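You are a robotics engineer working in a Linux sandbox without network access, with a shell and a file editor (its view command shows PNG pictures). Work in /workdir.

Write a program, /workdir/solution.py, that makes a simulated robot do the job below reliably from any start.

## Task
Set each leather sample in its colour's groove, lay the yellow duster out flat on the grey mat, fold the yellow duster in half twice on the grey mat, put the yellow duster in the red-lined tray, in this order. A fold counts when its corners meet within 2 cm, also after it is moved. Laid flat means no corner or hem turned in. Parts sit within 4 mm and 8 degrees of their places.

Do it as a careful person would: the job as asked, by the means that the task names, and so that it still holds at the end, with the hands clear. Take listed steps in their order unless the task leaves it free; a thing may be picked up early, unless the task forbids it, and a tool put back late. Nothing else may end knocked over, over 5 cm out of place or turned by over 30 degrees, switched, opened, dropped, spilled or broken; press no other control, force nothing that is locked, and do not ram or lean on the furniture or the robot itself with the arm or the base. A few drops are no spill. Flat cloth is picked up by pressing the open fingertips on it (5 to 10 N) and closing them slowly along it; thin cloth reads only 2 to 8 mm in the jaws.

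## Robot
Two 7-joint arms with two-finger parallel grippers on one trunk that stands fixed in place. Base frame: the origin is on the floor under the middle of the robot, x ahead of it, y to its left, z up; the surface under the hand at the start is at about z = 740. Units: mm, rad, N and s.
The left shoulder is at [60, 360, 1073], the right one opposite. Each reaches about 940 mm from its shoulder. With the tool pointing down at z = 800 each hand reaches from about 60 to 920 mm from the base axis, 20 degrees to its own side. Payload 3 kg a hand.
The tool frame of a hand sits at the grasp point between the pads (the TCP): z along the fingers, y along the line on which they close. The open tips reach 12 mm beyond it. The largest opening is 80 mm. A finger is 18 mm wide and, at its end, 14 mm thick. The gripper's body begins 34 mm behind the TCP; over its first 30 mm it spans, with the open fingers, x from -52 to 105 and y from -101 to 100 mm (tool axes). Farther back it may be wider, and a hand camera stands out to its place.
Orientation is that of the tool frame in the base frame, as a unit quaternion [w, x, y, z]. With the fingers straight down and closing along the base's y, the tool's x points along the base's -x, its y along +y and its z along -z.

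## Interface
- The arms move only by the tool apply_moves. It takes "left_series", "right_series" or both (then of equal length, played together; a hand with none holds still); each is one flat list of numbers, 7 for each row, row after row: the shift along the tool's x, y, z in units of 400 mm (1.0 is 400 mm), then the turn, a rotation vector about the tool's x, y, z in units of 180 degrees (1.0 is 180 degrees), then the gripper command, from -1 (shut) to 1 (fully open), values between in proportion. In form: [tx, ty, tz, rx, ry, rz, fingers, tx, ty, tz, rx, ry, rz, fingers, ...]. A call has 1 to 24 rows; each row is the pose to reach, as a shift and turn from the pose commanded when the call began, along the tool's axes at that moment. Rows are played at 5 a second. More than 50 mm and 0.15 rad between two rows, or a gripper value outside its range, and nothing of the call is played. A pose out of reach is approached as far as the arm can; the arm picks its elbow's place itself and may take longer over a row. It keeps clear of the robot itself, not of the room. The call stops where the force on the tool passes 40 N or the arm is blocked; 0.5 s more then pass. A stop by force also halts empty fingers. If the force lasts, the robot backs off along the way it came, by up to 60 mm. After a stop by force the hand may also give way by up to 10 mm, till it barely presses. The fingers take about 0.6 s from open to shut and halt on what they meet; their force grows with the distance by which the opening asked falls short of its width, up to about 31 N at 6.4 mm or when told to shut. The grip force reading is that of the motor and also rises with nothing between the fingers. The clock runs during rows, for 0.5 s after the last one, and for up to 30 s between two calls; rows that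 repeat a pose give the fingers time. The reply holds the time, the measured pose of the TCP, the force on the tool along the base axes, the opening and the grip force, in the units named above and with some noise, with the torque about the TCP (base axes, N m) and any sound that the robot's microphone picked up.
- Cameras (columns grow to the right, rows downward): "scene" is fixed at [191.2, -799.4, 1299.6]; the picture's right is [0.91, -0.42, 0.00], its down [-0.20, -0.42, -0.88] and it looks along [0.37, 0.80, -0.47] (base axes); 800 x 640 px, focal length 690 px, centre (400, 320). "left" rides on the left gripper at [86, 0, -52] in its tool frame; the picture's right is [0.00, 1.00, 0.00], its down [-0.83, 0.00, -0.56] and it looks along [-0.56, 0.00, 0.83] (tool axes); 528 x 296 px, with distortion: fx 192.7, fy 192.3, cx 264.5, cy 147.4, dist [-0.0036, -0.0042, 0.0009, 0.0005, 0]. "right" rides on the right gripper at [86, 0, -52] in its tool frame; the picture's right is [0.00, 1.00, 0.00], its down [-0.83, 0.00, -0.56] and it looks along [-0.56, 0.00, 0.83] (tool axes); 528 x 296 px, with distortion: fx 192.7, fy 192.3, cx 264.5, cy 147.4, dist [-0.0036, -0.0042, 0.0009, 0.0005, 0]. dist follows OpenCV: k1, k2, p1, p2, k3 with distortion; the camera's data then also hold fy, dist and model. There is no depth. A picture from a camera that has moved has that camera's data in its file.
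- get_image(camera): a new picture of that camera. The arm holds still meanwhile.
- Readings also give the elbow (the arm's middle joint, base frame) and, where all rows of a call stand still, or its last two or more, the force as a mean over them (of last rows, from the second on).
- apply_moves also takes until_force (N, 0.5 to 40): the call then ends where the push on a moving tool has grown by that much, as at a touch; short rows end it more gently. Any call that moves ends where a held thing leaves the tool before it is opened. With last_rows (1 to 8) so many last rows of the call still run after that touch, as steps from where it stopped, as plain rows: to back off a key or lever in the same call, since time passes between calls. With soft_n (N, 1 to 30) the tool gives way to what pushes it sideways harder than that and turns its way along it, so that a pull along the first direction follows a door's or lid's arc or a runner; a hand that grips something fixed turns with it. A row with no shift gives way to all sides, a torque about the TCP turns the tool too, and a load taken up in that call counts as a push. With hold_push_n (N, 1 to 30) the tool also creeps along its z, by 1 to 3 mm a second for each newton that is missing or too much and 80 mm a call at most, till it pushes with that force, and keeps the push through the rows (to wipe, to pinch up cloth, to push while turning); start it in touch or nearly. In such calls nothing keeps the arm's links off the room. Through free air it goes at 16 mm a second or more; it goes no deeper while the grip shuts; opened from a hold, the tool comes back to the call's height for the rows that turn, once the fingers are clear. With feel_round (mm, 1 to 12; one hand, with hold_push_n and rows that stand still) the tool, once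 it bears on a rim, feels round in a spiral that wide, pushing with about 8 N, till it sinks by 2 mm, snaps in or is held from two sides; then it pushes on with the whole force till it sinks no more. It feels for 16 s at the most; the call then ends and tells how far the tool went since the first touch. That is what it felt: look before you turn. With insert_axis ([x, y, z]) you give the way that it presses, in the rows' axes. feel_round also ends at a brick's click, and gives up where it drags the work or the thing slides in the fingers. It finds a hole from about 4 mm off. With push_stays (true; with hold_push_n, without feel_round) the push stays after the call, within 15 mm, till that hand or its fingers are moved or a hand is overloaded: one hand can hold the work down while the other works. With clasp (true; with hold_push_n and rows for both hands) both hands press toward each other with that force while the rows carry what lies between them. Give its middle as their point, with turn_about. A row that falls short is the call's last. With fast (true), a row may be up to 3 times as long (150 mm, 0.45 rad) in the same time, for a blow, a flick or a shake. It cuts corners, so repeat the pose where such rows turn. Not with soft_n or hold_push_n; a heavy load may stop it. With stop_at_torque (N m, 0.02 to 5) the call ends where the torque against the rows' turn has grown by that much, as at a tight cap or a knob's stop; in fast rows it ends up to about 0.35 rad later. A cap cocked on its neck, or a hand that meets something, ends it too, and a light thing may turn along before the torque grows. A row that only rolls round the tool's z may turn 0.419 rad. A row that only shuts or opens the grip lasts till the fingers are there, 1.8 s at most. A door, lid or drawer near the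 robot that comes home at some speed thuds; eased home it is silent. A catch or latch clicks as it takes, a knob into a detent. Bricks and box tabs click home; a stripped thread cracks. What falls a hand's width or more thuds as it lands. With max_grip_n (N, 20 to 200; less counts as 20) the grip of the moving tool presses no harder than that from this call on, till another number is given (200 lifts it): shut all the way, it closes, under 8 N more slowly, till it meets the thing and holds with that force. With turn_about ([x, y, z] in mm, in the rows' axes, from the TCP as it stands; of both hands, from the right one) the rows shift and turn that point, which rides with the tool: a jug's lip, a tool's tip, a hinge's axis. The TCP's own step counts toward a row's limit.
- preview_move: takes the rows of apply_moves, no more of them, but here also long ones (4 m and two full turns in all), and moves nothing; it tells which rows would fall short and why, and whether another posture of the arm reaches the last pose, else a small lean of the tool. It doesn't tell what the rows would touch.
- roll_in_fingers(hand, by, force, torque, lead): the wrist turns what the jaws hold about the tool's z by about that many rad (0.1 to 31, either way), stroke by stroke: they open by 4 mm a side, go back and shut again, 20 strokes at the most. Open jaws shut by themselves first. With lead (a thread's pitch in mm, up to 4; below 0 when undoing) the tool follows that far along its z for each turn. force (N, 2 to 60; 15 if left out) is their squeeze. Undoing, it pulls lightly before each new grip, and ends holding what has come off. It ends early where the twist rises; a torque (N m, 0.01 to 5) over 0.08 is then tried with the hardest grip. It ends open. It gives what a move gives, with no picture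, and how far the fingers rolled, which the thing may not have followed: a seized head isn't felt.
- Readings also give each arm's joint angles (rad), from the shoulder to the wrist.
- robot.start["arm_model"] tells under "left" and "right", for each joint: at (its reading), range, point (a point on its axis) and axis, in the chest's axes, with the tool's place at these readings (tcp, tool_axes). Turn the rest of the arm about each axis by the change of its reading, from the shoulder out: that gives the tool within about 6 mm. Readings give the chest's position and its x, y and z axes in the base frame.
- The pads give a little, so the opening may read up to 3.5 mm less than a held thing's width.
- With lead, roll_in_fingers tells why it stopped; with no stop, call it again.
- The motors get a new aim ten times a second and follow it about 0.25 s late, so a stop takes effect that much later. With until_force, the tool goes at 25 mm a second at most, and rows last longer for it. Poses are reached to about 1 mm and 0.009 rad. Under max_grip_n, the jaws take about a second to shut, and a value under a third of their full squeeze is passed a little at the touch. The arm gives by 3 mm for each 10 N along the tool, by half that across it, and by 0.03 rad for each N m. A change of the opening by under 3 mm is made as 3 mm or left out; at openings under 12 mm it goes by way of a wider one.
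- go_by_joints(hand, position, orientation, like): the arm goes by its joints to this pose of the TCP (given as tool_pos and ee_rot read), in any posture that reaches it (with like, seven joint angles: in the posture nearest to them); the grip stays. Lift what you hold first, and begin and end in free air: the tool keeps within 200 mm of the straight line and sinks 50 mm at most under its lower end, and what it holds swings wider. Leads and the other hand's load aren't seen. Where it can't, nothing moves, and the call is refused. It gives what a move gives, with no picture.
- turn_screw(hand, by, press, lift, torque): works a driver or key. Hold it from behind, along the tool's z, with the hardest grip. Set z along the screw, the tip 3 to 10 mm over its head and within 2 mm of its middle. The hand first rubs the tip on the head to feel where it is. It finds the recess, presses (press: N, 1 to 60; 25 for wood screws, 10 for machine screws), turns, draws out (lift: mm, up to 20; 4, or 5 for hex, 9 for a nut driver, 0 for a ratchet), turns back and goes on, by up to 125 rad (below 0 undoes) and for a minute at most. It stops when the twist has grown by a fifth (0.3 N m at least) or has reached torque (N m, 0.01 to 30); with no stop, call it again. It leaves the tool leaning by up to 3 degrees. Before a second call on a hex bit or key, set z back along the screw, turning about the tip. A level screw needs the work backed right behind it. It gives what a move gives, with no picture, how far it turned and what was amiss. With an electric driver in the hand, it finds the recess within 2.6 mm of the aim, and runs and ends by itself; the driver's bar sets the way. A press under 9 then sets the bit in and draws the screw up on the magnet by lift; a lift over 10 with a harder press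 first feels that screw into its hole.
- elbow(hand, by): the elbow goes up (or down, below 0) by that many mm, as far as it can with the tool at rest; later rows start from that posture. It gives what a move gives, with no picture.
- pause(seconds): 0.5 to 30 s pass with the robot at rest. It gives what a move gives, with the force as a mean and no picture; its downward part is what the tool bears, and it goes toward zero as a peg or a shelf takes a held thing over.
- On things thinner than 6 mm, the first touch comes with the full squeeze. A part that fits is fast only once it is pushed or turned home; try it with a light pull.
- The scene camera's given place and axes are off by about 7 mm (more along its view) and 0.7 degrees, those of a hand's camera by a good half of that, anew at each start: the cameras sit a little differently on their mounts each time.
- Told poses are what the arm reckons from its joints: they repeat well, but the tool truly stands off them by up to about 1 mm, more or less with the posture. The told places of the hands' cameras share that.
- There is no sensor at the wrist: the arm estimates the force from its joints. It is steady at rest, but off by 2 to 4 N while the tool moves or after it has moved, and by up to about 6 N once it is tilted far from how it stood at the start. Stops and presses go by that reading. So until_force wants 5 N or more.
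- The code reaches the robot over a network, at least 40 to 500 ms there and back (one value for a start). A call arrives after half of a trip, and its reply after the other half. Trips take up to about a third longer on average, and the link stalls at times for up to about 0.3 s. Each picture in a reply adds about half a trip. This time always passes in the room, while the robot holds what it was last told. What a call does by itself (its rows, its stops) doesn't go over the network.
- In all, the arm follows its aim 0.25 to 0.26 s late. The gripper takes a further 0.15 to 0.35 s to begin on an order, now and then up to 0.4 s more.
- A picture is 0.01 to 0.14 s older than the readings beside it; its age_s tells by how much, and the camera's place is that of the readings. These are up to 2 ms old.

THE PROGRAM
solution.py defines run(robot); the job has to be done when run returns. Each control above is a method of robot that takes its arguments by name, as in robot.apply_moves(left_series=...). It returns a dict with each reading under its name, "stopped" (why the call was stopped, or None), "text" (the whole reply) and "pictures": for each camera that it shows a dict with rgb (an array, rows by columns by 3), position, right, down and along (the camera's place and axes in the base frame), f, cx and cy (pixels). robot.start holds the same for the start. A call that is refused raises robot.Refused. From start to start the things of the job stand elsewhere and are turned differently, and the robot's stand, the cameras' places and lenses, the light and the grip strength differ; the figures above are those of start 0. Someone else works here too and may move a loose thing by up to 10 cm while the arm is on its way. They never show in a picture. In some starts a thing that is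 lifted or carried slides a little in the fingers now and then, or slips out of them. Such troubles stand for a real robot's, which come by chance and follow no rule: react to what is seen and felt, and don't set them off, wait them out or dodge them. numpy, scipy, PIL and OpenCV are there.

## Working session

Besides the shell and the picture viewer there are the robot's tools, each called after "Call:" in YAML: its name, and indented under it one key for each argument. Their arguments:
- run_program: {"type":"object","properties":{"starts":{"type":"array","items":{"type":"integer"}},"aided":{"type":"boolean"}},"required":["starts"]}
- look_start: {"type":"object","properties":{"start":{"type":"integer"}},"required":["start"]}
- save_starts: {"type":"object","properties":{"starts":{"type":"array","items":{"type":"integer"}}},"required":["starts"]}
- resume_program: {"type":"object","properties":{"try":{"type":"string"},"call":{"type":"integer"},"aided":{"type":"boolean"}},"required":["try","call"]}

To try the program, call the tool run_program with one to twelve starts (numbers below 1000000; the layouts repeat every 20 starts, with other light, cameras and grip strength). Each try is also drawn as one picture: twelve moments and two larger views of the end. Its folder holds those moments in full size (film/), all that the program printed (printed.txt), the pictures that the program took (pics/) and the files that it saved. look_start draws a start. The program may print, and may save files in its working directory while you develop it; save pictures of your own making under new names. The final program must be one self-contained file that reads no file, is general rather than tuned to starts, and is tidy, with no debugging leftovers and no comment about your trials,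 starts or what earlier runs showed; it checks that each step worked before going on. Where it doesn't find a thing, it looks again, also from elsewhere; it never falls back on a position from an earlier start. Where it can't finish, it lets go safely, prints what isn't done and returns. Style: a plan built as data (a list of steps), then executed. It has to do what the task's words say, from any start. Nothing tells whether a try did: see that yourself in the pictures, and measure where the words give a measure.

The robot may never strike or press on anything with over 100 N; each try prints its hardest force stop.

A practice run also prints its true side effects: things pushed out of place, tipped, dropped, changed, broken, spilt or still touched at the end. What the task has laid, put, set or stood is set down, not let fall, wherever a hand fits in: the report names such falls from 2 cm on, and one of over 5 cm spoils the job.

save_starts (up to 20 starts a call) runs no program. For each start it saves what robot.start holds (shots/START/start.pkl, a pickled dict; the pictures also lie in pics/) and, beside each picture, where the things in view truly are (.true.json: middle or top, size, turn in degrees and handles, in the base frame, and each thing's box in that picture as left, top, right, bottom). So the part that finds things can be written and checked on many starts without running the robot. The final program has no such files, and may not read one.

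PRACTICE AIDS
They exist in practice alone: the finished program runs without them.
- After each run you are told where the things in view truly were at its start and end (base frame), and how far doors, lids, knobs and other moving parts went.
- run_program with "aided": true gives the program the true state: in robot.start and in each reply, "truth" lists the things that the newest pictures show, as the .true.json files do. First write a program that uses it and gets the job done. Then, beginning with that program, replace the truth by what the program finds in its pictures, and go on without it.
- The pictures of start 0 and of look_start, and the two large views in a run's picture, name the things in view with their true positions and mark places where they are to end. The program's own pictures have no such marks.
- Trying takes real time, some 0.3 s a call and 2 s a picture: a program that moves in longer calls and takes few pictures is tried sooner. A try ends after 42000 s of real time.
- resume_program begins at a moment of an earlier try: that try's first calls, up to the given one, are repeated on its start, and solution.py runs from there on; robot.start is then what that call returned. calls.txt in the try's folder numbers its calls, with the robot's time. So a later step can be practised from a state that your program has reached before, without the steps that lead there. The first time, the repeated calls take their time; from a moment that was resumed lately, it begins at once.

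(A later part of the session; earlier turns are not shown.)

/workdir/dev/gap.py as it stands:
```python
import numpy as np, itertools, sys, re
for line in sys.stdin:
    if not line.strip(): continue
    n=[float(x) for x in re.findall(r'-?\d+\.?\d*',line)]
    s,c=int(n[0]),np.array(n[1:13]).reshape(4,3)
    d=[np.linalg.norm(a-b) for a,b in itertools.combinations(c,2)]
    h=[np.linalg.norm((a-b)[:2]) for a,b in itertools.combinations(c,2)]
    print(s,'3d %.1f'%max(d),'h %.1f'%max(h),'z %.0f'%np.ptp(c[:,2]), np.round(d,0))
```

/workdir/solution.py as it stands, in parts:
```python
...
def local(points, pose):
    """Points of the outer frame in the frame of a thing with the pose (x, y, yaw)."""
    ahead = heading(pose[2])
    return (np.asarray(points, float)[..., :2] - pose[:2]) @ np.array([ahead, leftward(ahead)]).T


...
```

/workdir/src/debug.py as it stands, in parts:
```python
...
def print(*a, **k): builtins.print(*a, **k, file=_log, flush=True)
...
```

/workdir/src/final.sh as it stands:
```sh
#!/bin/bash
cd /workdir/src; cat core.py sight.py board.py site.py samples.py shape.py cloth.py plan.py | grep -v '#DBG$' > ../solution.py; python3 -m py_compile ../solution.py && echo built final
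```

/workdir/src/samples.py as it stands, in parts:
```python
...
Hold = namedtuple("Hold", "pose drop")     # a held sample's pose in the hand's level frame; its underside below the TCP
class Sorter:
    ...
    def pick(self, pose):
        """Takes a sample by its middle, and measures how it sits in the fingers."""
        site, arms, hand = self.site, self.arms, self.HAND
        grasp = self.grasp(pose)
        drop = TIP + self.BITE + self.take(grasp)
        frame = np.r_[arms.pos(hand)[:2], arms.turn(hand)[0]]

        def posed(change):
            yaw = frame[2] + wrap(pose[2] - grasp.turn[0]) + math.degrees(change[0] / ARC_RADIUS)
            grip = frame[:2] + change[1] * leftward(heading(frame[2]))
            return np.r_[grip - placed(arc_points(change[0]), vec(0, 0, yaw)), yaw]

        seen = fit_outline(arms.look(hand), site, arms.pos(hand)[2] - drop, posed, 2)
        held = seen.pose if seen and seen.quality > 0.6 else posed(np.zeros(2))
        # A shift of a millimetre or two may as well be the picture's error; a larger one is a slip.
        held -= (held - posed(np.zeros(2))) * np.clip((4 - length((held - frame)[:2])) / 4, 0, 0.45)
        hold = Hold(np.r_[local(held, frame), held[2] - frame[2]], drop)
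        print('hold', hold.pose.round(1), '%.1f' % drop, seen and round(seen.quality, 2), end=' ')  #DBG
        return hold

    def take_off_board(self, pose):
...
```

```bash
cd /workdir/src && python3 - <<'E'
s=open('samples.py').read()
a=s.index("        hold = Hold(np.r_[local(held, frame)")
b=s.index("        return hold\n")+len("        return hold\n")
s=s[:a]+"        return Hold(np.r_[local(held, frame), held[2] - frame[2]], drop)\n"+s[b:]
open('samples.py','w').write(s)
E
./final.sh && python3 - <<'E'
import ast,re
src=open('/workdir/solution.py').read()
t=ast.parse(src)
names=set()
for n in ast.walk(t):
    if isinstance(n,(ast.FunctionDef,ast.ClassDef)): names.add(n.name)
    if isinstance(n,ast.Name) and isinstance(n.ctx,ast.Store): names.add(n.id)
    if isinstance(n,ast.alias): names.add(n.asname or n.name)
for n in sorted(names):
    if len(re.findall(r'\b'+re.escape(n)+r'\b',src))<2: print('unused',n)
E
cp ../solution.py ../dev/solution_v10.py
```

```text
built final
```

Call:
run_program:
  starts: [100,101,102,103,104,105,106,107,108,109,110,111]

```text
start 100: the program ran to its end; ended at 1060 s after 546 calls; force stops 1, the hardest at 49 N; side effects: none; picture: runs/137_start100/film.png
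truly, at the start (base frame, mm): grooved sample board middle [410.0, -253.0, 746.0], turned -92.0 degrees; tan leather sample middle [680.0, -247.0, 745.0], turned -104.0 degrees; black leather sample middle [543.0, -279.0, 745.0], turned -98.0 degrees; red leather sample middle [678.0, -319.0, 745.0], turned 60.0 degrees; teal leather sample middle [543.0, -164.0, 745.0], turned -90.0 degrees; brown studded leather sample middle [561.0, -335.0, 745.0], turned -89.0 degrees; silver glitter leather sample middle [559.0, -234.0, 745.0], turned -80.0 degrees; pink glitter leather sample middle [698.0, -171.0, 746.0], turned 162.0 degrees; yellow duster middle [709.0, 388.0, 757.0], its own corners [[816.0, 420.0, 741.0], [794.0, 338.0, 748.0], [586.0, 387.0, 741.0], [716.0, 471.0, 742.0]], 27% lying open; grey mat top [517.0, 60.0, 742.0], turned 90.0 degrees; cloth tray top [436.0, 366.0, 744.0], turned -92.0 degrees; red-lined tray middle [436.0, 366.0, 752.0], turned -92.0 degrees; sample leaflet middle [863.0, -224.0, 873.0], turned -92.0 degrees; folded teal t-shirt middle [472.0, -502.0, 771.0], turned -89.0 degrees; folded teal t-shirt middle [475.0, -498.0, 750.0], turned -91.0 degrees
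truly, at the end (base frame, mm): grooved sample board middle [410.0, -253.0, 746.0], turned -92.0 degrees; tan leather sample middle [412.0, -178.0, 753.0], turned -92.0 degrees; black leather sample middle [411.0, -204.0, 753.0], turned -92.0 degrees; red leather sample middle [411.0, -229.0, 753.0], turned -92.0 degrees; teal leather sample middle [409.0, -253.0, 753.0], turned -92.0 degrees; brown studded leather sample middle [408.0, -279.0, 753.0], turned -91.0 degrees; silver glitter leather sample middle [408.0, -303.0, 753.0], turned -92.0 degrees; pink glitter leather sample middle [407.0, -328.0, 753.0], turned -92.0 degrees; yellow duster middle [424.0, 373.0, 747.0], its own corners [[499.0, 307.0, 745.0], [494.0, 306.0, 745.0], [494.0, 306.0, 754.0], [499.0, 308.0, 750.0]], 25% lying open; grey mat top [517.0, 60.0, 742.0], turned 90.0 degrees; cloth tray top [436.0, 366.0, 744.0], turned -92.0 degrees; folded teal t-shirt middle [472.0, -502.0, 771.0], turned -89.0 degrees; folded teal t-shirt middle [475.0, -498.0, 750.0], turned -91.0 degrees; red-lined tray middle [436.0, 366.0, 752.0], turned -92.0 degrees; pink tin middle [457.0, -705.0, 755.0], turned -90.0 degrees; blue-lined tray middle [682.0, -505.0, 750.0], turned -90.0 degrees
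The job is done.

start 101: the program ran to its end; ended at 785 s after 368 calls; force stops 0; side effects: none; picture: runs/137_start101/film.png
truly, at the start (base frame, mm): grooved sample board middle [433.0, -259.0, 746.0], turned -90.0 degrees; tan leather sample middle [560.0, -304.0, 745.0], turned -87.0 degrees; black leather sample middle [591.0, -262.0, 745.0], turned -99.0 degrees; red leather sample middle [718.0, -211.0, 745.0], turned 113.0 degrees; teal leather sample middle [556.0, -182.0, 745.0], turned 87.0 degrees; brown studded leather sample middle [698.0, -369.0, 745.0], turned 178.0 degrees; silver glitter leather sample middle [576.0, -219.0, 745.0], turned -87.0 degrees; pink glitter leather sample middle [730.0, -284.0, 745.0], turned 75.0 degrees; yellow duster middle [765.0, 397.0, 757.0], its own corners [[869.0, 418.0, 741.0], [850.0, 343.0, 752.0], [676.0, 407.0, 741.0], [736.0, 491.0, 742.0]], 26% lying open; grey mat top [567.0, 60.0, 742.0], turned 90.0 degrees; cloth tray top [470.0, 390.0, 744.0], turned -90.0 degrees; red-lined tray middle [470.0, 390.0, 752.0], turned -90.0 degrees; folded teal t-shirt middle [522.0, -502.0, 771.0], turned -89.0 degrees; folded teal t-shirt middle [525.0, -498.0, 750.0], turned -91.0 degrees; sample leaflet middle [911.0, -151.0, 873.0], turned -91.0 degrees
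truly, at the end (base frame, mm): grooved sample board middle [433.0, -254.0, 746.0], turned -90.0 degrees; tan leather sample middle [433.0, -179.0, 753.0], turned -90.0 degrees; black leather sample middle [433.0, -204.0, 753.0], turned -90.0 degrees; red leather sample middle [435.0, -229.0, 753.0], turned -90.0 degrees; teal leather sample middle [433.0, -255.0, 753.0], turned -90.0 degrees; brown studded leather sample middle [432.0, -279.0, 753.0], turned -90.0 degrees; silver glitter leather sample middle [434.0, -304.0, 753.0], turned -91.0 degrees; pink glitter leather sample middle [433.0, -329.0, 753.0], turned -91.0 degrees; yellow duster middle [459.0, 392.0, 747.0], its own corners [[533.0, 324.0, 748.0], [525.0, 324.0, 747.0], [531.0, 333.0, 757.0], [536.0, 333.0, 753.0]], 26% lying open; grey mat top [567.0, 60.0, 742.0], turned 90.0 degrees; cloth tray top [470.0, 390.0, 744.0], turned -90.0 degrees; folded teal t-shirt middle [522.0, -502.0, 771.0], turned -89.0 degrees; red-lined tray middle [470.0, 390.0, 752.0], turned -90.0 degrees; folded teal t-shirt middle [525.0, -498.0, 750.0], turned -91.0 degrees; pink tin middle [507.0, -705.0, 755.0], turned -90.0 degrees; blue-lined tray middle [732.0, -505.0, 750.0], turned -90.0 degrees
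The job is done.

start 102: the program ran to its end; ended at 2441 s after 1164 calls; force stops 0; side effects: none; picture: runs/137_start102/film.png
truly, at the start (base frame, mm): grooved sample board middle [391.0, -242.0, 748.0], turned -99.0 degrees; tan leather sample middle [664.0, -307.0, 745.0], turned -116.0 degrees; black leather sample middle [562.0, -320.0, 745.0], turned -89.0 degrees; red leather sample middle [670.0, -403.0, 745.0], turned 8.0 degrees; teal leather sample middle [554.0, -217.0, 745.0], turned -91.0 degrees; brown studded leather sample middle [553.0, -375.0, 745.0], turned -88.0 degrees; silver glitter leather sample middle [534.0, -254.0, 745.0], turned -99.0 degrees; pink glitter leather sample middle [686.0, -218.0, 745.0], turned -83.0 degrees; yellow duster middle [717.0, 316.0, 755.0], its own corners [[803.0, 372.0, 741.0], [813.0, 291.0, 744.0], [628.0, 329.0, 744.0], [679.0, 407.0, 741.0]], 26% lying open; grey mat top [517.0, 10.0, 742.0], turned 90.0 degrees; cloth tray top [435.0, 311.0, 744.0], turned -92.0 degrees; red-lined tray middle [435.0, 311.0, 752.0], turned -92.0 degrees; sample leaflet middle [864.0, -266.0, 873.0], turned -89.0 degrees; folded teal t-shirt middle [473.0, -552.0, 771.0], turned -89.0 degrees; folded teal t-shirt middle [476.0, -548.0, 750.0], turned -91.0 degrees; blue-lined tray middle [682.0, -555.0, 750.0], turned -90.0 degrees
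truly, at the end (base frame, mm): grooved sample board middle [391.0, -242.0, 748.0], turned -99.0 degrees; tan leather sample middle [402.0, -169.0, 755.0], turned -99.0 degrees; black leather sample middle [398.0, -193.0, 755.0], turned -98.0 degrees; red leather sample middle [395.0, -218.0, 755.0], turned -99.0 degrees; teal leather sample middle [390.0, -242.0, 754.0], turned -98.0 degrees; brown studded leather sample middle [387.0, -267.0, 754.0], turned -98.0 degrees; silver glitter leather sample middle [384.0, -292.0, 754.0], turned -99.0 degrees; pink glitter leather sample middle [380.0, -317.0, 753.0], turned -98.0 degrees; yellow duster middle [424.0, 314.0, 747.0], its own corners [[493.0, 250.0, 759.0], [496.0, 248.0, 754.0], [496.0, 245.0, 745.0], [489.0, 245.0, 744.0]], 26% lying open; grey mat top [517.0, 10.0, 742.0], turned 90.0 degrees; cloth tray top [435.0, 311.0, 744.0], turned -92.0 degrees; folded teal t-shirt middle [473.0, -552.0, 771.0], turned -89.0 degrees; folded teal t-shirt middle [476.0, -548.0, 750.0], turned -91.0 degrees; red-lined tray middle [435.0, 311.0, 752.0], turned -92.0 degrees; blue-lined tray middle [682.0, -555.0, 750.0], turned -90.0 degrees; pink tin middle [457.0, -755.0, 755.0], turned -90.0 degrees
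The job is done.

start 103: the program ran to its end; ended at 4061 s after 1838 calls; force stops 0; side effects: none; picture: runs/137_start103/film.png
truly, at the start (base frame, mm): grooved sample board middle [460.0, -303.0, 746.0], turned -86.0 degrees; tan leather sample middle [723.0, -274.0, 745.0], turned -87.0 degrees; black leather sample middle [593.0, -317.0, 745.0], turned -86.0 degrees; red leather sample middle [697.0, -320.0, 745.0], turned -96.0 degrees; teal leather sample middle [639.0, -208.0, 745.0], turned -81.0 degrees; brown studded leather sample middle [707.0, -381.0, 745.0], turned -104.0 degrees; silver glitter leather sample middle [590.0, -264.0, 745.0], turned -105.0 degrees; pink glitter leather sample middle [748.0, -232.0, 745.0], turned -88.0 degrees; yellow duster middle [758.0, 339.0, 756.0], its own corners [[829.0, 402.0, 741.0], [861.0, 341.0, 748.0], [675.0, 329.0, 741.0], [761.0, 431.0, 741.0]], 25% lying open; grey mat top [567.0, 10.0, 742.0], turned 90.0 degrees; cloth tray top [484.0, 319.0, 744.0], turned -88.0 degrees; red-lined tray middle [484.0, 319.0, 752.0], turned -88.0 degrees; folded teal t-shirt middle [523.0, -552.0, 771.0], turned -89.0 degrees; folded teal t-shirt middle [526.0, -548.0, 750.0], turned -91.0 degrees
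truly, at the end (base frame, mm): grooved sample board middle [460.0, -301.0, 746.0], turned -86.0 degrees; tan leather sample middle [455.0, -227.0, 753.0], turned -86.0 degrees; black leather sample middle [455.0, -251.0, 753.0], turned -85.0 degrees; red leather sample middle [458.0, -276.0, 753.0], turned -86.0 degrees; teal leather sample middle [459.0, -301.0, 753.0], turned -85.0 degrees; brown studded leather sample middle [461.0, -326.0, 753.0], turned -86.0 degrees; silver glitter leather sample middle [463.0, -351.0, 753.0], turned -86.0 degrees; pink glitter leather sample middle [465.0, -376.0, 753.0], turned -85.0 degrees; yellow duster middle [470.0, 317.0, 748.0], its own corners [[542.0, 251.0, 745.0], [541.0, 252.0, 747.0], [545.0, 256.0, 761.0], [540.0, 255.0, 761.0]], 25% lying open; grey mat top [567.0, 10.0, 742.0], turned 90.0 degrees; cloth tray top [484.0, 319.0, 744.0], turned -88.0 degrees; folded teal t-shirt middle [523.0, -552.0, 771.0], turned -89.0 degrees; folded teal t-shirt middle [526.0, -548.0, 750.0], turned -91.0 degrees; red-lined tray middle [484.0, 319.0, 752.0], turned -88.0 degrees; pink tin middle [507.0, -755.0, 755.0], turned -90.0 degrees; blue-lined tray middle [732.0, -555.0, 750.0], turned -90.0 degrees
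The job is done.

start 104: the program ran to its end; ended at 526 s after 296 calls; force stops 1, the hardest at 40 N; side effects: none; picture: runs/137_start104/film.png
truly, at the start (base frame, mm): grooved sample board middle [403.0, -454.0, 746.0], turned -87.0 degrees; tan leather sample middle [704.0, -443.0, 745.0], turned -90.0 degrees; black leather sample middle [551.0, -465.0, 745.0], turned -84.0 degrees; red leather sample middle [651.0, -532.0, 745.0], turned -103.0 degrees; teal leather sample middle [554.0, -370.0, 745.0], turned 71.0 degrees; brown studded leather sample middle [546.0, -520.0, 745.0], turned -117.0 degrees; silver glitter leather sample middle [545.0, -428.0, 745.0], turned -90.0 degrees; pink glitter leather sample middle [699.0, -375.0, 745.0], turned -87.0 degrees; yellow duster middle [703.0, 198.0, 756.0], its own corners [[764.0, 268.0, 741.0], [796.0, 193.0, 741.0], [627.0, 170.0, 741.0], [678.0, 280.0, 741.0]], 26% lying open; grey mat top [517.0, -140.0, 742.0], turned 90.0 degrees; cloth tray top [435.0, 183.0, 744.0], turned -90.0 degrees; red-lined tray middle [435.0, 183.0, 752.0], turned -90.0 degrees; folded teal t-shirt middle [473.0, -702.0, 771.0], turned -89.0 degrees
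truly, at the end (base frame, mm): grooved sample board middle [404.0, -450.0, 746.0], turned -86.0 degrees; tan leather sample middle [398.0, -375.0, 753.0], turned -86.0 degrees; black leather sample middle [400.0, -401.0, 753.0], turned -86.0 degrees; red leather sample middle [402.0, -425.0, 753.0], turned -86.0 degrees; teal leather sample middle [403.0, -450.0, 753.0], turned -86.0 degrees; brown studded leather sample middle [405.0, -475.0, 753.0], turned -86.0 degrees; silver glitter leather sample middle [407.0, -500.0, 753.0], turned -86.0 degrees; pink glitter leather sample middle [699.0, -375.0, 745.0], turned -87.0 degrees; yellow duster middle [703.0, 198.0, 756.0], its own corners [[764.0, 268.0, 741.0], [796.0, 193.0, 741.0], [627.0, 170.0, 741.0], [678.0, 280.0, 741.0]], 26% lying open; grey mat top [517.0, -140.0, 742.0], turned 90.0 degrees; cloth tray top [435.0, 183.0, 744.0], turned -90.0 degrees; folded teal t-shirt middle [473.0, -702.0, 771.0], turned -89.0 degrees; folded teal t-shirt middle [476.0, -698.0, 750.0], turned -91.0 degrees; red-lined tray middle [435.0, 183.0, 752.0], turned -90.0 degrees; blue-lined tray middle [682.0, -705.0, 750.0], turned -90.0 degrees
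Could not set leather sample 1 of 7 in its groove yet: the fingers did not close on the sample
Could not set leather sample 1 of 7 in its groove yet: stopped in row 7 (right hand): the force on the tool passed its limit at 40 N (the readings are from after the stop); the commanded pose is now the measured one
Could not set leather sample 1 of 7 in its groove yet: the fingers did not close on the sample
Could not set leather sample 5 of 7 in its groove yet: a sample is not where it was seen
Could not set leather sample 7 of 7 in its groove yet: a sample is not where it was seen
Could not set leather sample 7 of 7 in its groove yet: no loose sample is found
Could not set leather sample 7 of 7 in its groove yet: a sample is not where it was seen
Could not set leather sample 7 of 7 in its groove yet: no loose sample is found
Could not set leather sample 7 of 7 in its groove yet: a sample is not where it was seen
Could not set leather sample 7 of 7 in its groove yet: a sample is not where it was seen
Could not set leather sample 7 of 7 in its groove yet: no loose sample is found
Could not set leather sample 7 of 7 in its groove yet: a sample is not where it was seen
Could not set leather sample 7 of 7 in its groove yet: no loose sample is found
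Could not set leather sample 7 of 7 in its groove yet: a sample is not where it was seen
Not done: set leather sample 7 of 7 in its groove
Not done: make room on the mat
Not done: lay the duster out flat on the mat
Not done: fold the duster in half
Not done: fold it in half again
Not done: put the duster in the red-lined tray
Not done: slide the board back to its place
Not done: see that the samples still sit in their grooves

start 105: the program ran to its end; ended at 1371 s after 586 calls; force stops 0; side effects: none; picture: runs/137_start105/film.png
truly, at the start (base frame, mm): grooved sample board middle [435.0, -215.0, 748.0], turned 81.0 degrees; tan leather sample middle [639.0, -195.0, 747.0], turned 20.0 degrees; black leather sample middle [488.0, -374.0, 745.0], turned -118.0 degrees; red leather sample middle [657.0, -318.0, 745.0], turned 100.0 degrees; teal leather sample middle [563.0, -209.0, 746.0], turned -44.0 degrees; brown studded leather sample middle [608.0, -379.0, 745.0], turned -86.0 degrees; silver glitter leather sample middle [623.0, -273.0, 745.0], turned -93.0 degrees; pink glitter leather sample middle [744.0, -260.0, 745.0], turned -119.0 degrees; yellow duster middle [758.0, 369.0, 756.0], its own corners [[832.0, 403.0, 741.0], [857.0, 330.0, 748.0], [661.0, 350.0, 741.0], [689.0, 439.0, 741.0]], 29% lying open; grey mat top [567.0, 10.0, 742.0], turned 90.0 degrees; cloth tray top [486.0, 311.0, 744.0], turned -88.0 degrees; red-lined tray middle [486.0, 311.0, 752.0], turned -88.0 degrees; sample leaflet middle [916.0, -205.0, 873.0], turned -90.0 degrees; folded teal t-shirt middle [523.0, -552.0, 771.0], turned -89.0 degrees; folded teal t-shirt middle [526.0, -548.0, 750.0], turned -91.0 degrees; blue-lined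 tray middle [732.0, -555.0, 750.0], turned -90.0 degrees
truly, at the end (base frame, mm): grooved sample board middle [436.0, -217.0, 748.0], turned 85.0 degrees; tan leather sample middle [428.0, -291.0, 753.0], turned 84.0 degrees; black leather sample middle [432.0, -266.0, 754.0], turned 85.0 degrees; red leather sample middle [433.0, -241.0, 754.0], turned 85.0 degrees; teal leather sample middle [436.0, -216.0, 755.0], turned 85.0 degrees; brown studded leather sample middle [439.0, -192.0, 755.0], turned 86.0 degrees; silver glitter leather sample middle [441.0, -168.0, 755.0], turned 86.0 degrees; pink glitter leather sample middle [443.0, -143.0, 756.0], turned 85.0 degrees; yellow duster middle [475.0, 310.0, 747.0], its own corners [[550.0, 242.0, 746.0], [546.0, 243.0, 745.0], [540.0, 240.0, 754.0], [545.0, 242.0, 756.0]], 26% lying open; grey mat top [567.0, 10.0, 742.0], turned 90.0 degrees; cloth tray top [486.0, 311.0, 744.0], turned -88.0 degrees; folded teal t-shirt middle [523.0, -552.0, 771.0], turned -89.0 degrees; folded teal t-shirt middle [526.0, -548.0, 750.0], turned -91.0 degrees; red-lined tray middle [486.0, 311.0, 752.0], turned -88.0 degrees; pink tin middle [507.0, -755.0, 755.0], turned -90.0 degrees; blue-lined tray middle [732.0, -555.0, 750.0], turned -90.0 degrees
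The job is done.

start 106: the program ran to its end; ended at 4076 s after 1886 calls; force stops 10, the hardest at 80 N; side effects: none; picture: runs/137_start106/film.png
truly, at the start (base frame, mm): grooved sample board middle [345.0, -317.0, 748.0], turned -80.0 degrees; tan leather sample middle [697.0, -302.0, 745.0], turned 176.0 degrees; black leather sample middle [543.0, -418.0, 745.0], turned -80.0 degrees; red leather sample middle [642.0, -485.0, 745.0], turned -106.0 degrees; teal leather sample middle [505.0, -327.0, 745.0], turned -99.0 degrees; brown studded leather sample middle [439.0, -485.0, 745.0], turned -79.0 degrees; silver glitter leather sample middle [499.0, -376.0, 745.0], turned -85.0 degrees; pink glitter leather sample middle [604.0, -336.0, 745.0], turned -35.0 degrees; yellow duster middle [638.0, 241.0, 757.0], its own corners [[724.0, 275.0, 741.0], [723.0, 190.0, 741.0], [563.0, 280.0, 741.0], [645.0, 333.0, 741.0]], 22% lying open; grey mat top [467.0, -90.0, 742.0], turned 90.0 degrees; cloth tray top [387.0, 206.0, 744.0], turned -91.0 degrees; red-lined tray middle [387.0, 206.0, 752.0], turned -91.0 degrees; sample leaflet middle [816.0, -305.0, 873.0], turned -90.0 degrees
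truly, at the end (base frame, mm): grooved sample board middle [345.0, -314.0, 748.0], turned -84.0 degrees; tan leather sample middle [338.0, -240.0, 756.0], turned -84.0 degrees; black leather sample middle [340.0, -265.0, 755.0], turned -84.0 degrees; red leather sample middle [342.0, -290.0, 755.0], turned -83.0 degrees; teal leather sample middle [343.0, -314.0, 755.0], turned -83.0 degrees; brown studded leather sample middle [347.0, -338.0, 754.0], turned -84.0 degrees; silver glitter leather sample middle [350.0, -363.0, 754.0], turned -84.0 degrees; pink glitter leather sample middle [354.0, -388.0, 753.0], turned -84.0 degrees; yellow duster middle [369.0, 206.0, 747.0], its own corners [[435.0, 140.0, 756.0], [432.0, 133.0, 746.0], [436.0, 132.0, 747.0], [440.0, 137.0, 747.0]], 26% lying open; grey mat top [467.0, -90.0, 742.0], turned 90.0 degrees; cloth tray top [387.0, 206.0, 744.0], turned -91.0 degrees; folded teal t-shirt middle [423.0, -652.0, 771.0], turned -89.0 degrees; folded teal t-shirt middle [426.0, -648.0, 750.0], turned -91.0 degrees; red-lined tray middle [387.0, 206.0, 752.0], turned -91.0 degrees; blue-lined tray middle [632.0, -655.0, 750.0], turned -90.0 degrees; pink tin middle [407.0, -855.0, 755.0], turned -90.0 degrees
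Could not lay the duster out flat on the mat yet: no corner has come free
Could not lay the duster out flat on the mat yet: an arm can't follow the way
Could not lay the duster out flat on the mat yet: an arm can't follow the way
Could not lay the duster out flat on the mat yet: the fingers did not catch the cloth
The job is done.

start 107: the program did not end by itself; ended at 18398 s after 7918 calls; force stops 27, the hardest at 76 N; side effects: none; picture: runs/137_start107/film.png
truly, at the start (base frame, mm): grooved sample board middle [369.0, -308.0, 746.0], turned -90.0 degrees; tan leather sample middle [618.0, -331.0, 745.0], turned -99.0 degrees; black leather sample middle [506.0, -332.0, 745.0], turned -90.0 degrees; red leather sample middle [610.0, -214.0, 746.0], turned 174.0 degrees; teal leather sample middle [507.0, -218.0, 745.0], turned -106.0 degrees; brown studded leather sample middle [278.0, -276.0, 745.0], turned -1.0 degrees; silver glitter leather sample middle [496.0, -293.0, 745.0], turned -78.0 degrees; pink glitter leather sample middle [563.0, -394.0, 745.0], turned 97.0 degrees; yellow duster middle [630.0, 337.0, 755.0], its own corners [[705.0, 374.0, 741.0], [728.0, 296.0, 748.0], [556.0, 352.0, 741.0], [573.0, 405.0, 741.0]], 28% lying open; grey mat top [467.0, 10.0, 742.0], turned 90.0 degrees; cloth tray top [377.0, 334.0, 744.0], turned -91.0 degrees; red-lined tray middle [377.0, 334.0, 752.0], turned -91.0 degrees; sample leaflet middle [805.0, -232.0, 873.0], turned -86.0 degrees; folded teal t-shirt middle [422.0, -552.0, 771.0], turned -89.0 degrees; folded teal t-shirt middle [425.0, -548.0, 750.0], turned -91.0 degrees
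truly, at the end (base frame, mm): grooved sample board middle [369.0, -307.0, 746.0], turned -89.0 degrees; tan leather sample middle [369.0, -232.0, 753.0], turned -90.0 degrees; black leather sample middle [368.0, -257.0, 753.0], turned -89.0 degrees; red leather sample middle [368.0, -281.0, 753.0], turned -89.0 degrees; teal leather sample middle [368.0, -307.0, 753.0], turned -89.0 degrees; brown studded leather sample middle [369.0, -332.0, 753.0], turned -89.0 degrees; silver glitter leather sample middle [370.0, -357.0, 753.0], turned -89.0 degrees; pink glitter leather sample middle [370.0, -382.0, 753.0], turned -89.0 degrees; yellow duster middle [462.0, -74.0, 746.0], its own corners [[396.0, -142.0, 762.0], [396.0, -144.0, 745.0], [396.0, -146.0, 744.0], [399.0, -133.0, 757.0]], 25% lying open; grey mat top [467.0, 10.0, 742.0], turned 90.0 degrees; cloth tray top [377.0, 334.0, 744.0], turned -91.0 degrees; folded teal t-shirt middle [422.0, -552.0, 771.0], turned -89.0 degrees; folded teal t-shirt middle [425.0, -548.0, 750.0], turned -91.0 degrees; red-lined tray middle [377.0, 334.0, 752.0], turned -91.0 degrees; blue-lined tray middle [632.0, -555.0, 750.0], turned -90.0 degrees; pink tin middle [407.0, -755.0, 755.0], turned -90.0 degrees
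Could not lay the duster out flat on the mat yet: the fingers did not catch the cloth
Could not lay the duster out flat on the mat yet: the fingers did not catch the cloth
Could not lay the duster out flat on the mat yet: stopped in row 5 (left hand): the force on the tool passed its limit at 54 N (the readings are from after the stop); the commanded pose is now the measured one
Could not lay the duster out flat on the mat yet: no second corner has come free
Could not lay the duster out flat on the mat yet: stopped in row 1 (left hand): the force on the tool passed its limit at 47 N (the readings are from after the stop); the commanded pose is now the measured one
Could not lay the duster out flat on the mat yet: stopped in row 15 (left hand): the held thing left the tool; the commanded pose is now the measured one
Could not lay the duster out flat on the mat yet: no second corner has come free
Could not lay the duster out flat on the mat yet: no second corner has come free
Could not lay the duster out flat on the mat yet: no second corner has come free
Could not lay the duster out flat on the mat yet: no second corner has come free
Could not lay the duster out flat on the mat yet: no second corner has come free
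Could not lay the duster out flat on the mat yet: no second corner has come free
Could not lay the duster out flat on the mat yet: no second corner has come free

start 108: the program ran to its end; ended at 10366 s after 4618 calls; force stops 0; side effects: none; picture: runs/137_start108/film.png
truly, at the start (base frame, mm): grooved sample board middle [512.0, -200.0, 748.0], turned 109.0 degrees; tan leather sample middle [776.0, -293.0, 745.0], turned -94.0 degrees; black leather sample middle [656.0, -348.0, 745.0], turned -92.0 degrees; red leather sample middle [795.0, -345.0, 745.0], turned -91.0 degrees; teal leather sample middle [474.0, -371.0, 745.0], turned -101.0 degrees; brown studded leather sample middle [714.0, -391.0, 745.0], turned 93.0 degrees; silver glitter leather sample middle [668.0, -302.0, 745.0], turned -100.0 degrees; pink glitter leather sample middle [775.0, -244.0, 745.0], turned 105.0 degrees; yellow duster middle [827.0, 297.0, 759.0], its own corners [[906.0, 349.0, 741.0], [915.0, 251.0, 748.0], [754.0, 309.0, 743.0], [841.0, 380.0, 741.0]], 26% lying open; grey mat top [617.0, 10.0, 742.0], turned 90.0 degrees; cloth tray top [532.0, 339.0, 744.0], turned -91.0 degrees; red-lined tray middle [532.0, 339.0, 752.0], turned -91.0 degrees; folded teal t-shirt middle [573.0, -552.0, 771.0], turned -89.0 degrees; folded teal t-shirt middle [576.0, -548.0, 750.0], turned -91.0 degrees; sample leaflet middle [961.0, -277.0, 873.0], turned -88.0 degrees
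truly, at the end (base frame, mm): grooved sample board middle [513.0, -200.0, 748.0], turned 103.0 degrees; tan leather sample middle [531.0, -272.0, 754.0], turned 104.0 degrees; black leather sample middle [525.0, -247.0, 754.0], turned 104.0 degrees; red leather sample middle [518.0, -223.0, 754.0], turned 103.0 degrees; teal leather sample middle [512.0, -199.0, 755.0], turned 103.0 degrees; brown studded leather sample middle [507.0, -175.0, 755.0], turned 104.0 degrees; silver glitter leather sample middle [500.0, -151.0, 756.0], turned 103.0 degrees; pink glitter leather sample middle [494.0, -127.0, 756.0], turned 103.0 degrees; yellow duster middle [522.0, 342.0, 748.0], its own corners [[594.0, 281.0, 755.0], [598.0, 278.0, 750.0], [594.0, 274.0, 745.0], [587.0, 271.0, 745.0]], 26% lying open; grey mat top [617.0, 10.0, 742.0], turned 90.0 degrees; cloth tray top [532.0, 339.0, 744.0], turned -91.0 degrees; folded teal t-shirt middle [573.0, -552.0, 771.0], turned -89.0 degrees; red-lined tray middle [532.0, 339.0, 752.0], turned -91.0 degrees; folded teal t-shirt middle [576.0, -548.0, 750.0], turned -91.0 degrees; pink tin middle [557.0, -755.0, 755.0], turned -90.0 degrees
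Could not lay the duster out flat on the mat yet: the fingers did not catch the cloth
Could not lay the duster out flat on the mat yet: stopped in row 7 (left hand): the held thing left the tool; the commanded pose is now the measured one
Could not lay the duster out flat on the mat yet: no second corner has come free
Could not lay the duster out flat on the mat yet: no second corner has come free
The job is done.

start 109: the program ran to its end; ended at 780 s after 413 calls; force stops 0; side effects: none; picture: runs/137_start109/film.png
truly, at the start (base frame, mm): grooved sample board middle [339.0, -302.0, 746.0], turned -90.0 degrees; tan leather sample middle [605.0, -315.0, 745.0], turned 170.0 degrees; black leather sample middle [500.0, -313.0, 745.0], turned -101.0 degrees; red leather sample middle [660.0, -298.0, 745.0], turned 10.0 degrees; teal leather sample middle [484.0, -214.0, 745.0], turned -92.0 degrees; brown studded leather sample middle [465.0, -356.0, 745.0], turned -91.0 degrees; silver glitter leather sample middle [471.0, -261.0, 745.0], turned -76.0 degrees; pink glitter leather sample middle [598.0, -196.0, 746.0], turned 76.0 degrees; yellow duster middle [642.0, 346.0, 756.0], its own corners [[724.0, 390.0, 741.0], [744.0, 319.0, 747.0], [533.0, 359.0, 741.0], [657.0, 443.0, 743.0]], 29% lying open; grey mat top [467.0, 10.0, 742.0], turned 90.0 degrees; cloth tray top [387.0, 308.0, 744.0], turned -91.0 degrees; red-lined tray middle [387.0, 308.0, 752.0], turned -91.0 degrees; sample leaflet middle [822.0, -164.0, 873.0], turned -93.0 degrees; blue-lined tray middle [632.0, -555.0, 750.0], turned -90.0 degrees; folded teal t-shirt middle [423.0, -552.0, 771.0], turned -89.0 degrees; folded teal t-shirt middle [426.0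, -548.0, 750.0], turned -91.0 degrees
truly, at the end (base frame, mm): grooved sample board middle [339.0, -301.0, 746.0], turned -90.0 degrees; tan leather sample middle [340.0, -227.0, 753.0], turned -89.0 degrees; black leather sample middle [339.0, -251.0, 753.0], turned -90.0 degrees; red leather sample middle [339.0, -277.0, 753.0], turned -89.0 degrees; teal leather sample middle [340.0, -302.0, 753.0], turned -90.0 degrees; brown studded leather sample middle [339.0, -326.0, 753.0], turned -90.0 degrees; silver glitter leather sample middle [340.0, -352.0, 753.0], turned -91.0 degrees; pink glitter leather sample middle [340.0, -377.0, 753.0], turned -90.0 degrees; yellow duster middle [378.0, 308.0, 747.0], its own corners [[454.0, 245.0, 745.0], [451.0, 239.0, 756.0], [446.0, 241.0, 757.0], [451.0, 244.0, 745.0]], 25% lying open; grey mat top [467.0, 10.0, 742.0], turned 90.0 degrees; cloth tray top [387.0, 308.0, 744.0], turned -91.0 degrees; folded teal t-shirt middle [423.0, -552.0, 771.0], turned -89.0 degrees; folded teal t-shirt middle [426.0, -548.0, 750.0], turned -91.0 degrees; red-lined tray middle [387.0, 308.0, 752.0], turned -91.0 degrees; blue-lined tray middle [632.0, -555.0, 750.0], turned -90.0 degrees; pink tin middle [407.0, -755.0, 755.0], turned -90.0 degrees
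The job is done.

start 110: the program ran to its end; ended at 13224 s after 6133 calls; force stops 13, the hardest at 92 N; side effects: none; picture: runs/137_start110/film.png
truly, at the start (base frame, mm): grooved sample board middle [372.0, -301.0, 746.0], turned -89.0 degrees; tan leather sample middle [614.0, -395.0, 745.0], turned 98.0 degrees; black leather sample middle [505.0, -328.0, 745.0], turned -97.0 degrees; red leather sample middle [650.0, -305.0, 745.0], turned -74.0 degrees; teal leather sample middle [503.0, -227.0, 745.0], turned -101.0 degrees; brown studded leather sample middle [508.0, -392.0, 745.0], turned -93.0 degrees; silver glitter leather sample middle [506.0, -276.0, 745.0], turned -86.0 degrees; pink glitter leather sample middle [661.0, -217.0, 745.0], turned 118.0 degrees; yellow duster middle [635.0, 324.0, 758.0], its own corners [[706.0, 389.0, 741.0], [740.0, 311.0, 741.0], [557.0, 344.0, 741.0], [574.0, 384.0, 741.0]], 24% lying open; grey mat top [467.0, 10.0, 742.0], turned 90.0 degrees; cloth tray top [368.0, 325.0, 744.0], turned -90.0 degrees; folded teal t-shirt middle [423.0, -552.0, 771.0], turned -89.0 degrees; sample leaflet middle [827.0, -231.0, 873.0], turned -91.0 degrees; folded teal t-shirt middle [426.0, -548.0, 750.0], turned -91.0 degrees; blue-lined tray middle [632.0, -555.0, 750.0], turned -90.0 degrees; red-lined tray middle [368.0, 325.0, 752.0], turned -90.0 degrees
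truly, at the end (base frame, mm): grooved sample board middle [372.0, -299.0, 746.0], turned -89.0 degrees; tan leather sample middle [370.0, -224.0, 753.0], turned -89.0 degrees; black leather sample middle [370.0, -249.0, 753.0], turned -89.0 degrees; red leather sample middle [371.0, -274.0, 753.0], turned -89.0 degrees; teal leather sample middle [372.0, -299.0, 753.0], turned -88.0 degrees; brown studded leather sample middle [372.0, -325.0, 753.0], turned -89.0 degrees; silver glitter leather sample middle [374.0, -349.0, 753.0], turned -89.0 degrees; pink glitter leather sample middle [374.0, -374.0, 753.0], turned -89.0 degrees; yellow duster middle [465.0, 3.0, 744.0], its own corners [[400.0, -154.0, 743.0], [382.0, 141.0, 743.0], [409.0, 159.0, 743.0], [396.0, -139.0, 743.0]], 52% lying open; grey mat top [467.0, 10.0, 742.0], turned 90.0 degrees; cloth tray top [368.0, 325.0, 744.0], turned -90.0 degrees; folded teal t-shirt middle [423.0, -552.0, 771.0], turned -89.0 degrees; folded teal t-shirt middle [426.0, -548.0, 750.0], turned -91.0 degrees; red-lined tray middle [368.0, 325.0, 752.0], turned -90.0 degrees; blue-lined tray middle [632.0, -555.0, 750.0], turned -90.0 degrees; pink tin middle [407.0, -755.0, 755.0], turned -90.0 degrees
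Could not lay the duster out flat on the mat yet: stopped in row 5 (left hand): the force on the tool passed its limit at 49 N (the readings are from after the stop); the commanded pose is now the measured one
Not done: fold the duster in half
Not done: fold it in half again
Not done: put the duster in the red-lined tray
Not done: slide the board back to its place
Not done: see that the samples still sit in their grooves

start 111: the program ran to its end; ended at 992 s after 444 calls; force stops 0; side effects: none; picture: runs/137_start111/film.png
truly, at the start (base frame, mm): grooved sample board middle [393.0, -356.0, 746.0], turned -93.0 degrees; tan leather sample middle [653.0, -246.0, 747.0], turned 10.0 degrees; black leather sample middle [545.0, -410.0, 745.0], turned -144.0 degrees; red leather sample middle [683.0, -371.0, 745.0], turned 88.0 degrees; teal leather sample middle [573.0, -249.0, 746.0], turned -123.0 degrees; brown studded leather sample middle [655.0, -443.0, 745.0], turned -78.0 degrees; silver glitter leather sample middle [602.0, -327.0, 745.0], turned -103.0 degrees; pink glitter leather sample middle [742.0, -276.0, 745.0], turned 170.0 degrees; yellow duster middle [680.0, 304.0, 756.0], its own corners [[787.0, 345.0, 741.0], [780.0, 276.0, 757.0], [591.0, 284.0, 741.0], [663.0, 391.0, 742.0]], 27% lying open; grey mat top [517.0, -40.0, 742.0], turned 90.0 degrees; cloth tray top [418.0, 291.0, 744.0], turned -90.0 degrees; red-lined tray middle [418.0, 291.0, 752.0], turned -90.0 degrees; sample leaflet middle [871.0, -258.0, 873.0], turned -89.0 degrees
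truly, at the end (base frame, mm): grooved sample board middle [394.0, -355.0, 746.0], turned -93.0 degrees; tan leather sample middle [398.0, -281.0, 753.0], turned -93.0 degrees; black leather sample middle [397.0, -305.0, 753.0], turned -93.0 degrees; red leather sample middle [395.0, -331.0, 753.0], turned -94.0 degrees; teal leather sample middle [392.0, -356.0, 753.0], turned -92.0 degrees; brown studded leather sample middle [391.0, -381.0, 753.0], turned -92.0 degrees; silver glitter leather sample middle [391.0, -405.0, 753.0], turned -93.0 degrees; pink glitter leather sample middle [390.0, -430.0, 753.0], turned -93.0 degrees; yellow duster middle [409.0, 296.0, 747.0], its own corners [[474.0, 229.0, 758.0], [485.0, 237.0, 749.0], [486.0, 228.0, 746.0], [478.0, 224.0, 745.0]], 26% lying open; grey mat top [517.0, -40.0, 742.0], turned 90.0 degrees; cloth tray top [418.0, 291.0, 744.0], turned -90.0 degrees; folded teal t-shirt middle [473.0, -602.0, 771.0], turned -89.0 degrees; red-lined tray middle [418.0, 291.0, 752.0], turned -90.0 degrees; folded teal t-shirt middle [476.0, -598.0, 750.0], turned -91.0 degrees; blue-lined tray middle [682.0, -605.0, 750.0], turned -90.0 degrees; pink tin middle [457.0, -805.0, 755.0], turned -90.0 degrees
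The job is done.
```

```bash
cd /workdir; nproc; python3 dev/gap.py <<'E'
100 [[499.0, 307.0, 745.0], [494.0, 306.0, 745.0], [494.0, 306.0, 754.0], [499.0, 308.0, 750.0]]
101 [[533.0, 324.0, 748.0], [525.0, 324.0, 747.0], [531.0, 333.0, 757.0], [536.0, 333.0, 753.0]]
102 [[493.0, 250.0, 759.0], [496.0, 248.0, 754.0], [496.0, 245.0, 745.0], [489.0, 245.0, 744.0]]
103 [[542.0, 251.0, 745.0], [541.0, 252.0, 747.0], [545.0, 256.0, 761.0], [540.0, 255.0, 761.0]]
105 [[550.0, 242.0, 746.0], [546.0, 243.0, 745.0], [540.0, 240.0, 754.0], [545.0, 242.0, 756.0]]
106 [[435.0, 140.0, 756.0], [432.0, 133.0, 746.0], [436.0, 132.0, 747.0], [440.0, 137.0, 747.0]]
108 [[594.0, 281.0, 755.0], [598.0, 278.0, 750.0], [594.0, 274.0, 745.0], [587.0, 271.0, 745.0]]
109 [[454.0, 245.0, 745.0], [451.0, 239.0, 756.0], [446.0, 241.0, 757.0], [451.0, 244.0, 745.0]]
111 [[474.0, 229.0, 758.0], [485.0, 237.0, 749.0], [486.0, 228.0, 746.0], [478.0, 224.0, 745.0]]
E
python3 dev/cyc.py '137_*'; cat dev/cyc.py; cat dev/uv.py; cat dev/pw.py; ls runs/137_start110 ; ls runs/137_start110/pics | wc -l
```

```text
2
100 3d 10.3 h 5.4 z 9 [ 5. 10.  5.  9.  7.  7.]
101 3d 15.4 h 14.2 z 10 [ 8. 13. 11. 15. 15.  6.]
102 3d 16.3 h 7.6 z 15 [ 6. 15. 16.  9. 13.  7.]
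103 3d 17.0 h 5.8 z 16 [ 2. 17. 17. 15. 14.  5.]
105 3d 13.0 h 10.2 z 11 [ 4. 13. 11. 11. 11.  6.]
106 3d 12.6 h 8.9 z 10 [13. 12. 11.  4.  9.  6.]
108 3d 15.8 h 13.0 z 10 [ 7. 12. 16.  8. 14.  8.]
109 3d 15.0 h 8.9 z 12 [13. 15.  3.  5. 12. 13.]
111 3d 17.0 h 14.8 z 13 [16. 17. 14. 10. 15.  9.]

 00 374 f1 s [0. 0.] | size [3. 2.] set [0. 0.] over [-1. 13.] 
 00 565 f1 s [0. 0.] | size [ 5. -1.] set [0. 0.] over [3. 0.] => size [4. 2.] set [0. 6.] 
 01 380 f1 s [0. 0.] | size [2. 1.] set [5. 0.] over [1. 7.] => size [2. 2.] set [7.5 0. ] 
 02 775 f1 s [0. 0.] | size [4. 7.] set [ 0. 20.] over [ 1. 12.] 
 02 1200 f1 s [0. 0.] | size [5. 2.] set [0.  6.5] over [1. 7.] => size [4. 4.] set [6. 6.] 
 03 882 f1 s [0. 0.] | size [6. 2.] set [0.  8.5] over [ 1. 10.] 
 03 1056 f1 s [0. 0.] | size [2. 3.] set [ 0.  14.5] over [3. 5.] 
 03 1723 f1 s [10.5  0. ] | size [15.  2.] set [ 0.  11.5] over [17. -1.] 
 03 1884 f1 s [0. 0.] | size [4. 2.] set [0.  7.5] over [0. 6.] => size [1. 6.] set [0. 7.] 
 05 414 f1 s [0. 0.] | size [ 0. -2.] set [ 0.  11.5] over [ 3. -1.] 
 05 598 f1 s [0. 0.] | size [ 1. -2.] set [0.  7.5] over [4. 2.] => size [2. 0.] set [0. 0.] 
 06 1925 f1 s [0. 0.] | size [5. 2.] set [0. 0.] over [-0.  5.] => size [4. 5.] set [5.5 5. ] 
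 07 380 f1 s [0. 0.] | size [5. 2.] set [0. 5.] over [ 0. 11.] 
 07 1207 f1 s [0. 0.] | size [5. 1.] set [9.5 0. ] over [0. 8.] 
 07 1448 f1 s [0. 0.] | size [1. 5.] set [ 0.  16.5] over [0. 7.] 
 07 1702 f1 s [0. 0.] | size [5. 6.] set [0.  7.5] over [3. 9.] 
 07 2286 f1 s [0. 5.] | size [8. 4.] set [0. 7.] over [ 6. 11.] 
 07 2496 f1 s [0. 0.] | size [3. 6.] set [ 0. 13.] over [ 3. 13.] 
 07 3044 f1 s [0. 0.] | size [5. 0.] set [19.5  0. ] over [-1. 14.] 
 07 3801 f1 s [0. 0.] | size [8. 6.] set [ 0.  14.5] over [5. 8.] 
 07 4109 f1 s [0. 0.] | size [ 2. -5.] set [0.  3.5] over [ 0. -2.] => size [ 8. -4.] set [14.5 13. ] 
 07 4308 f1 s [0. 0.] | size [4. 4.] set [0. 0.] over [ 2. 30.] 
 07 4755 f1 s [0. 0.] | size [ 4. 10.] set [ 0.  23.5] over [ 2. 23.] 
 07 5248 f1 s [0. 0.] | size [1. 4.] set [0.  8.5] over [-1.  8.] => size [1. 6.] set [ 0.  11.5] 
 07 5675 f1 s [0. 0.] | size [6. 7.] set [ 0.  13.5] over [ 1. 24.] 
 07 5824 f1 s [0. 0.] | size [4. 4.] set [ 0. 11.] over [1. 6.] 
 07 6040 f1 s [0. 0.] | size [5. 1.] set [17.5 14. ] over [-0. 12.] 
 07 7894 f1 s [0. 0.] | size [4. 1.] set [9.5 0. ] over [-2. 13.] 
 08 377 f1 s [0. 0.] | size [9. 1.] set [0. 0.] over [-2. 14.] 
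 08 948 f1 s [0. 0.] | size [4. 4.] set [ 0. 19.] over [4. 4.] 
 08 2350 f1 s [0. 0.] | size [5. 6.] set [11.5  9. ] over [ 7. 10.] 
 08 2954 f1 s [0. 0.] | size [9. 3.] set [0. 0.] over [8. 6.] 
 08 3307 f1 s [0. 0.] | size [2. 0.] set [ 0. 15.] over [1. 5.] 
 08 3495 f1 s [0. 0.] | size [5. 9.] set [ 0.  11.5] over [3. 9.] 
 08 3674 f1 s [0. 0.] | size [5. 2.] set [0. 0.] over [-1. 11.] 
 08 3876 f1 s [0. 0.] | size [6. 0.] set [0. 7.] over [6. 3.] => size [6. 3.] set [ 0.  11.5] 
 08 4110 f1 s [5.5 4.5] | size [ 4. -1.] set [ 0. 12.] over [1. 8.] 
 08 4670 f1 s [0. 0.] | size [ 6. -0.] set [0. 0.] over [-1.  6.] => size [7. 2.] set [7. 0.] 
 09 428 f1 s [0. 0.] | size [ 5. -1.] set [0. 0.] over [7. 2.] => size [3. 2.] set [0.  7.5] 
 10 397 f1 s [0. 0.] | size [1. 1.] set [ 0.  13.5] over [2. 1.] 
 10 3277 f1 s [ 0. 11.] | size [11. -2.] set [14.5  0. ] over [12.  4.] 
 11 462 f1 s [0. 0.] | size [0. 3.] set [0.  7.5] over [-0.  3.] => size [2. 5.] set [0.  9.5] # usage: cyc.py RUNGLOB -> per second fold: measures on the mat and in the tray
import sys,glob,json,os
import numpy as np, cv2, importlib.util
sp=importlib.util.spec_from_file_location('S','/workdir/runs/133_start90/solution.py'); S=importlib.util.module_from_spec(sp); sp.loader.exec_module(S)
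def views(run,side='left'):
    for f in sorted(glob.glob(run+f'/pics/*_{side}.png'),key=lambda f:int(os.path.basename(f).split('_')[0])):
        n=int(os.path.basename(f).split('_')[0])
        d=json.load(open(f[:-4]+'.json'))
        if n<100 or d['position'][2]>1050 or d['position'][2]<870 or abs(d['right'][1]-1)>0.02: continue
        d['rgb']=cv2.imread(f)[...,::-1].copy()
        yield n,S.View(d,np.zeros(6),np.ones(3))
for run in sorted(sum([glob.glob('/workdir/runs/'+a) for a in sys.argv[1:]],[])):
    o=None; ben=None; first=False
    for n,v in views(run):
        if v.eye[2]>930: o=S.trace_duster(v,744); first=True; continue
        if o is None or not first: continue
        first=False; c=S.trace_duster(v,747)
        if c is None: continue
        mid=v.on_level([[264,110]],744)[0][:2]; bc=o.box_corners(); place=min(bc,key=lambda p:S.length(bc[p].tip-mid))
        tip,yaw=bc[place].tip,o.box()[0][2]; ways=-np.array(place)[:,None]*[S.heading(yaw),S.heading(yaw+90)]
        st=c.stack(tip,ways)
        if o.cover>0.4: ben=st.tip; s1=st.setbacks; w1=o.box()[1]; continue
        if place==(-1,-1): print('\n',run[-2:],n,'f1 s',s1,'| size',(o.box()[1]-(w1[0],w1[1]/2)).round(),'set',st.setbacks,'over',(ben-st.tip).round(),end=' ')
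        else: print('=> size',(o.box()[1][::-1]-(w1[0],w1[1]/2)).round(),'set',st.setbacks[::-1],end=' ')
# usage: uv.py RUN [from_call] -> list outlines of an unaided run's left pictures
import sys,glob,json,os,re
sys.path.insert(0,'/workdir')
import numpy as np, cv2
import importlib.util
run=glob.glob('/workdir/runs/'+sys.argv[1])[0]
sp=importlib.util.spec_from_file_location('S',run+'/solution.py'); S=importlib.util.module_from_spec(sp); sp.loader.exec_module(S)
def views(side='left'):
    for f in sorted(glob.glob(run+f'/pics/*_{side}.png'),key=lambda f:int(os.path.basename(f).split('_')[0])):
        d=json.load(open(f[:-4]+'.json')); d['rgb']=cv2.imread(f)[...,::-1].copy()
        yield int(os.path.basename(f).split('_')[0]),S.View(d,np.zeros(6),np.ones(3))
if __name__=='__main__':
    for n,v in views():
        if n<int(sys.argv[2]): continue
        if v.eye[2]<930: print('(%d)'%n,end=' '); continue
        o=S.trace_duster(v,744)
        if o is None: continue
        s='[%d %.2f'%(n,o.cover)
        if v.eye[2]<1050: s+=' %dx%d r%d d%.0f'%(*o.box()[1],o.inner_edges(),o.dent()); s='\n'+s
        elif o.cover>0.93: s+=' k%.0f'%o.skew()
        print(s+']',end=' ')
# usage: pw.py COLS run:n,n,n run:n ... -> plan views of the duster
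import sys,glob,json,os
import numpy as np, cv2, importlib.util
sys.path.insert(0,'/workdir/v'); from tile import tile
sp=importlib.util.spec_from_file_location('S','/workdir/runs/133_start90/solution.py'); S=importlib.util.module_from_spec(sp); sp.loader.exec_module(S)
ims=[]; size=int(os.environ.get('SZ',200))
for a in sys.argv[2:]:
    r,ns=a.split(':'); run=glob.glob('/workdir/runs/'+(r if '_' in r else '133_start'+r))[0]
    for n in ns.split(','):
        f=glob.glob(run+'/pics/%03d_*.png'%int(n))[0]
        d=json.load(open(f[:-4]+'.json')); d['rgb']=cv2.imread(f)[...,::-1].copy(); v=S.View(d,np.zeros(6),np.ones(3))
        o=S.trace_duster(v,746)
        p=S.Plan(v,o.box()[0],size,746,size/240); im=np.clip(p.rgb,0,255).astype(np.uint8)[::-1,::-1][:240,:240].copy()
        cv2.putText(im,r[-2:]+':'+n,(2,14),0,0.5,(255,255,255),1); ims.append(im)
tile(ims,int(sys.argv[1]),'/workdir/v/t.png',1.0)
calls.txt
film
film.png
pics
printed.txt
solution.py
978
```

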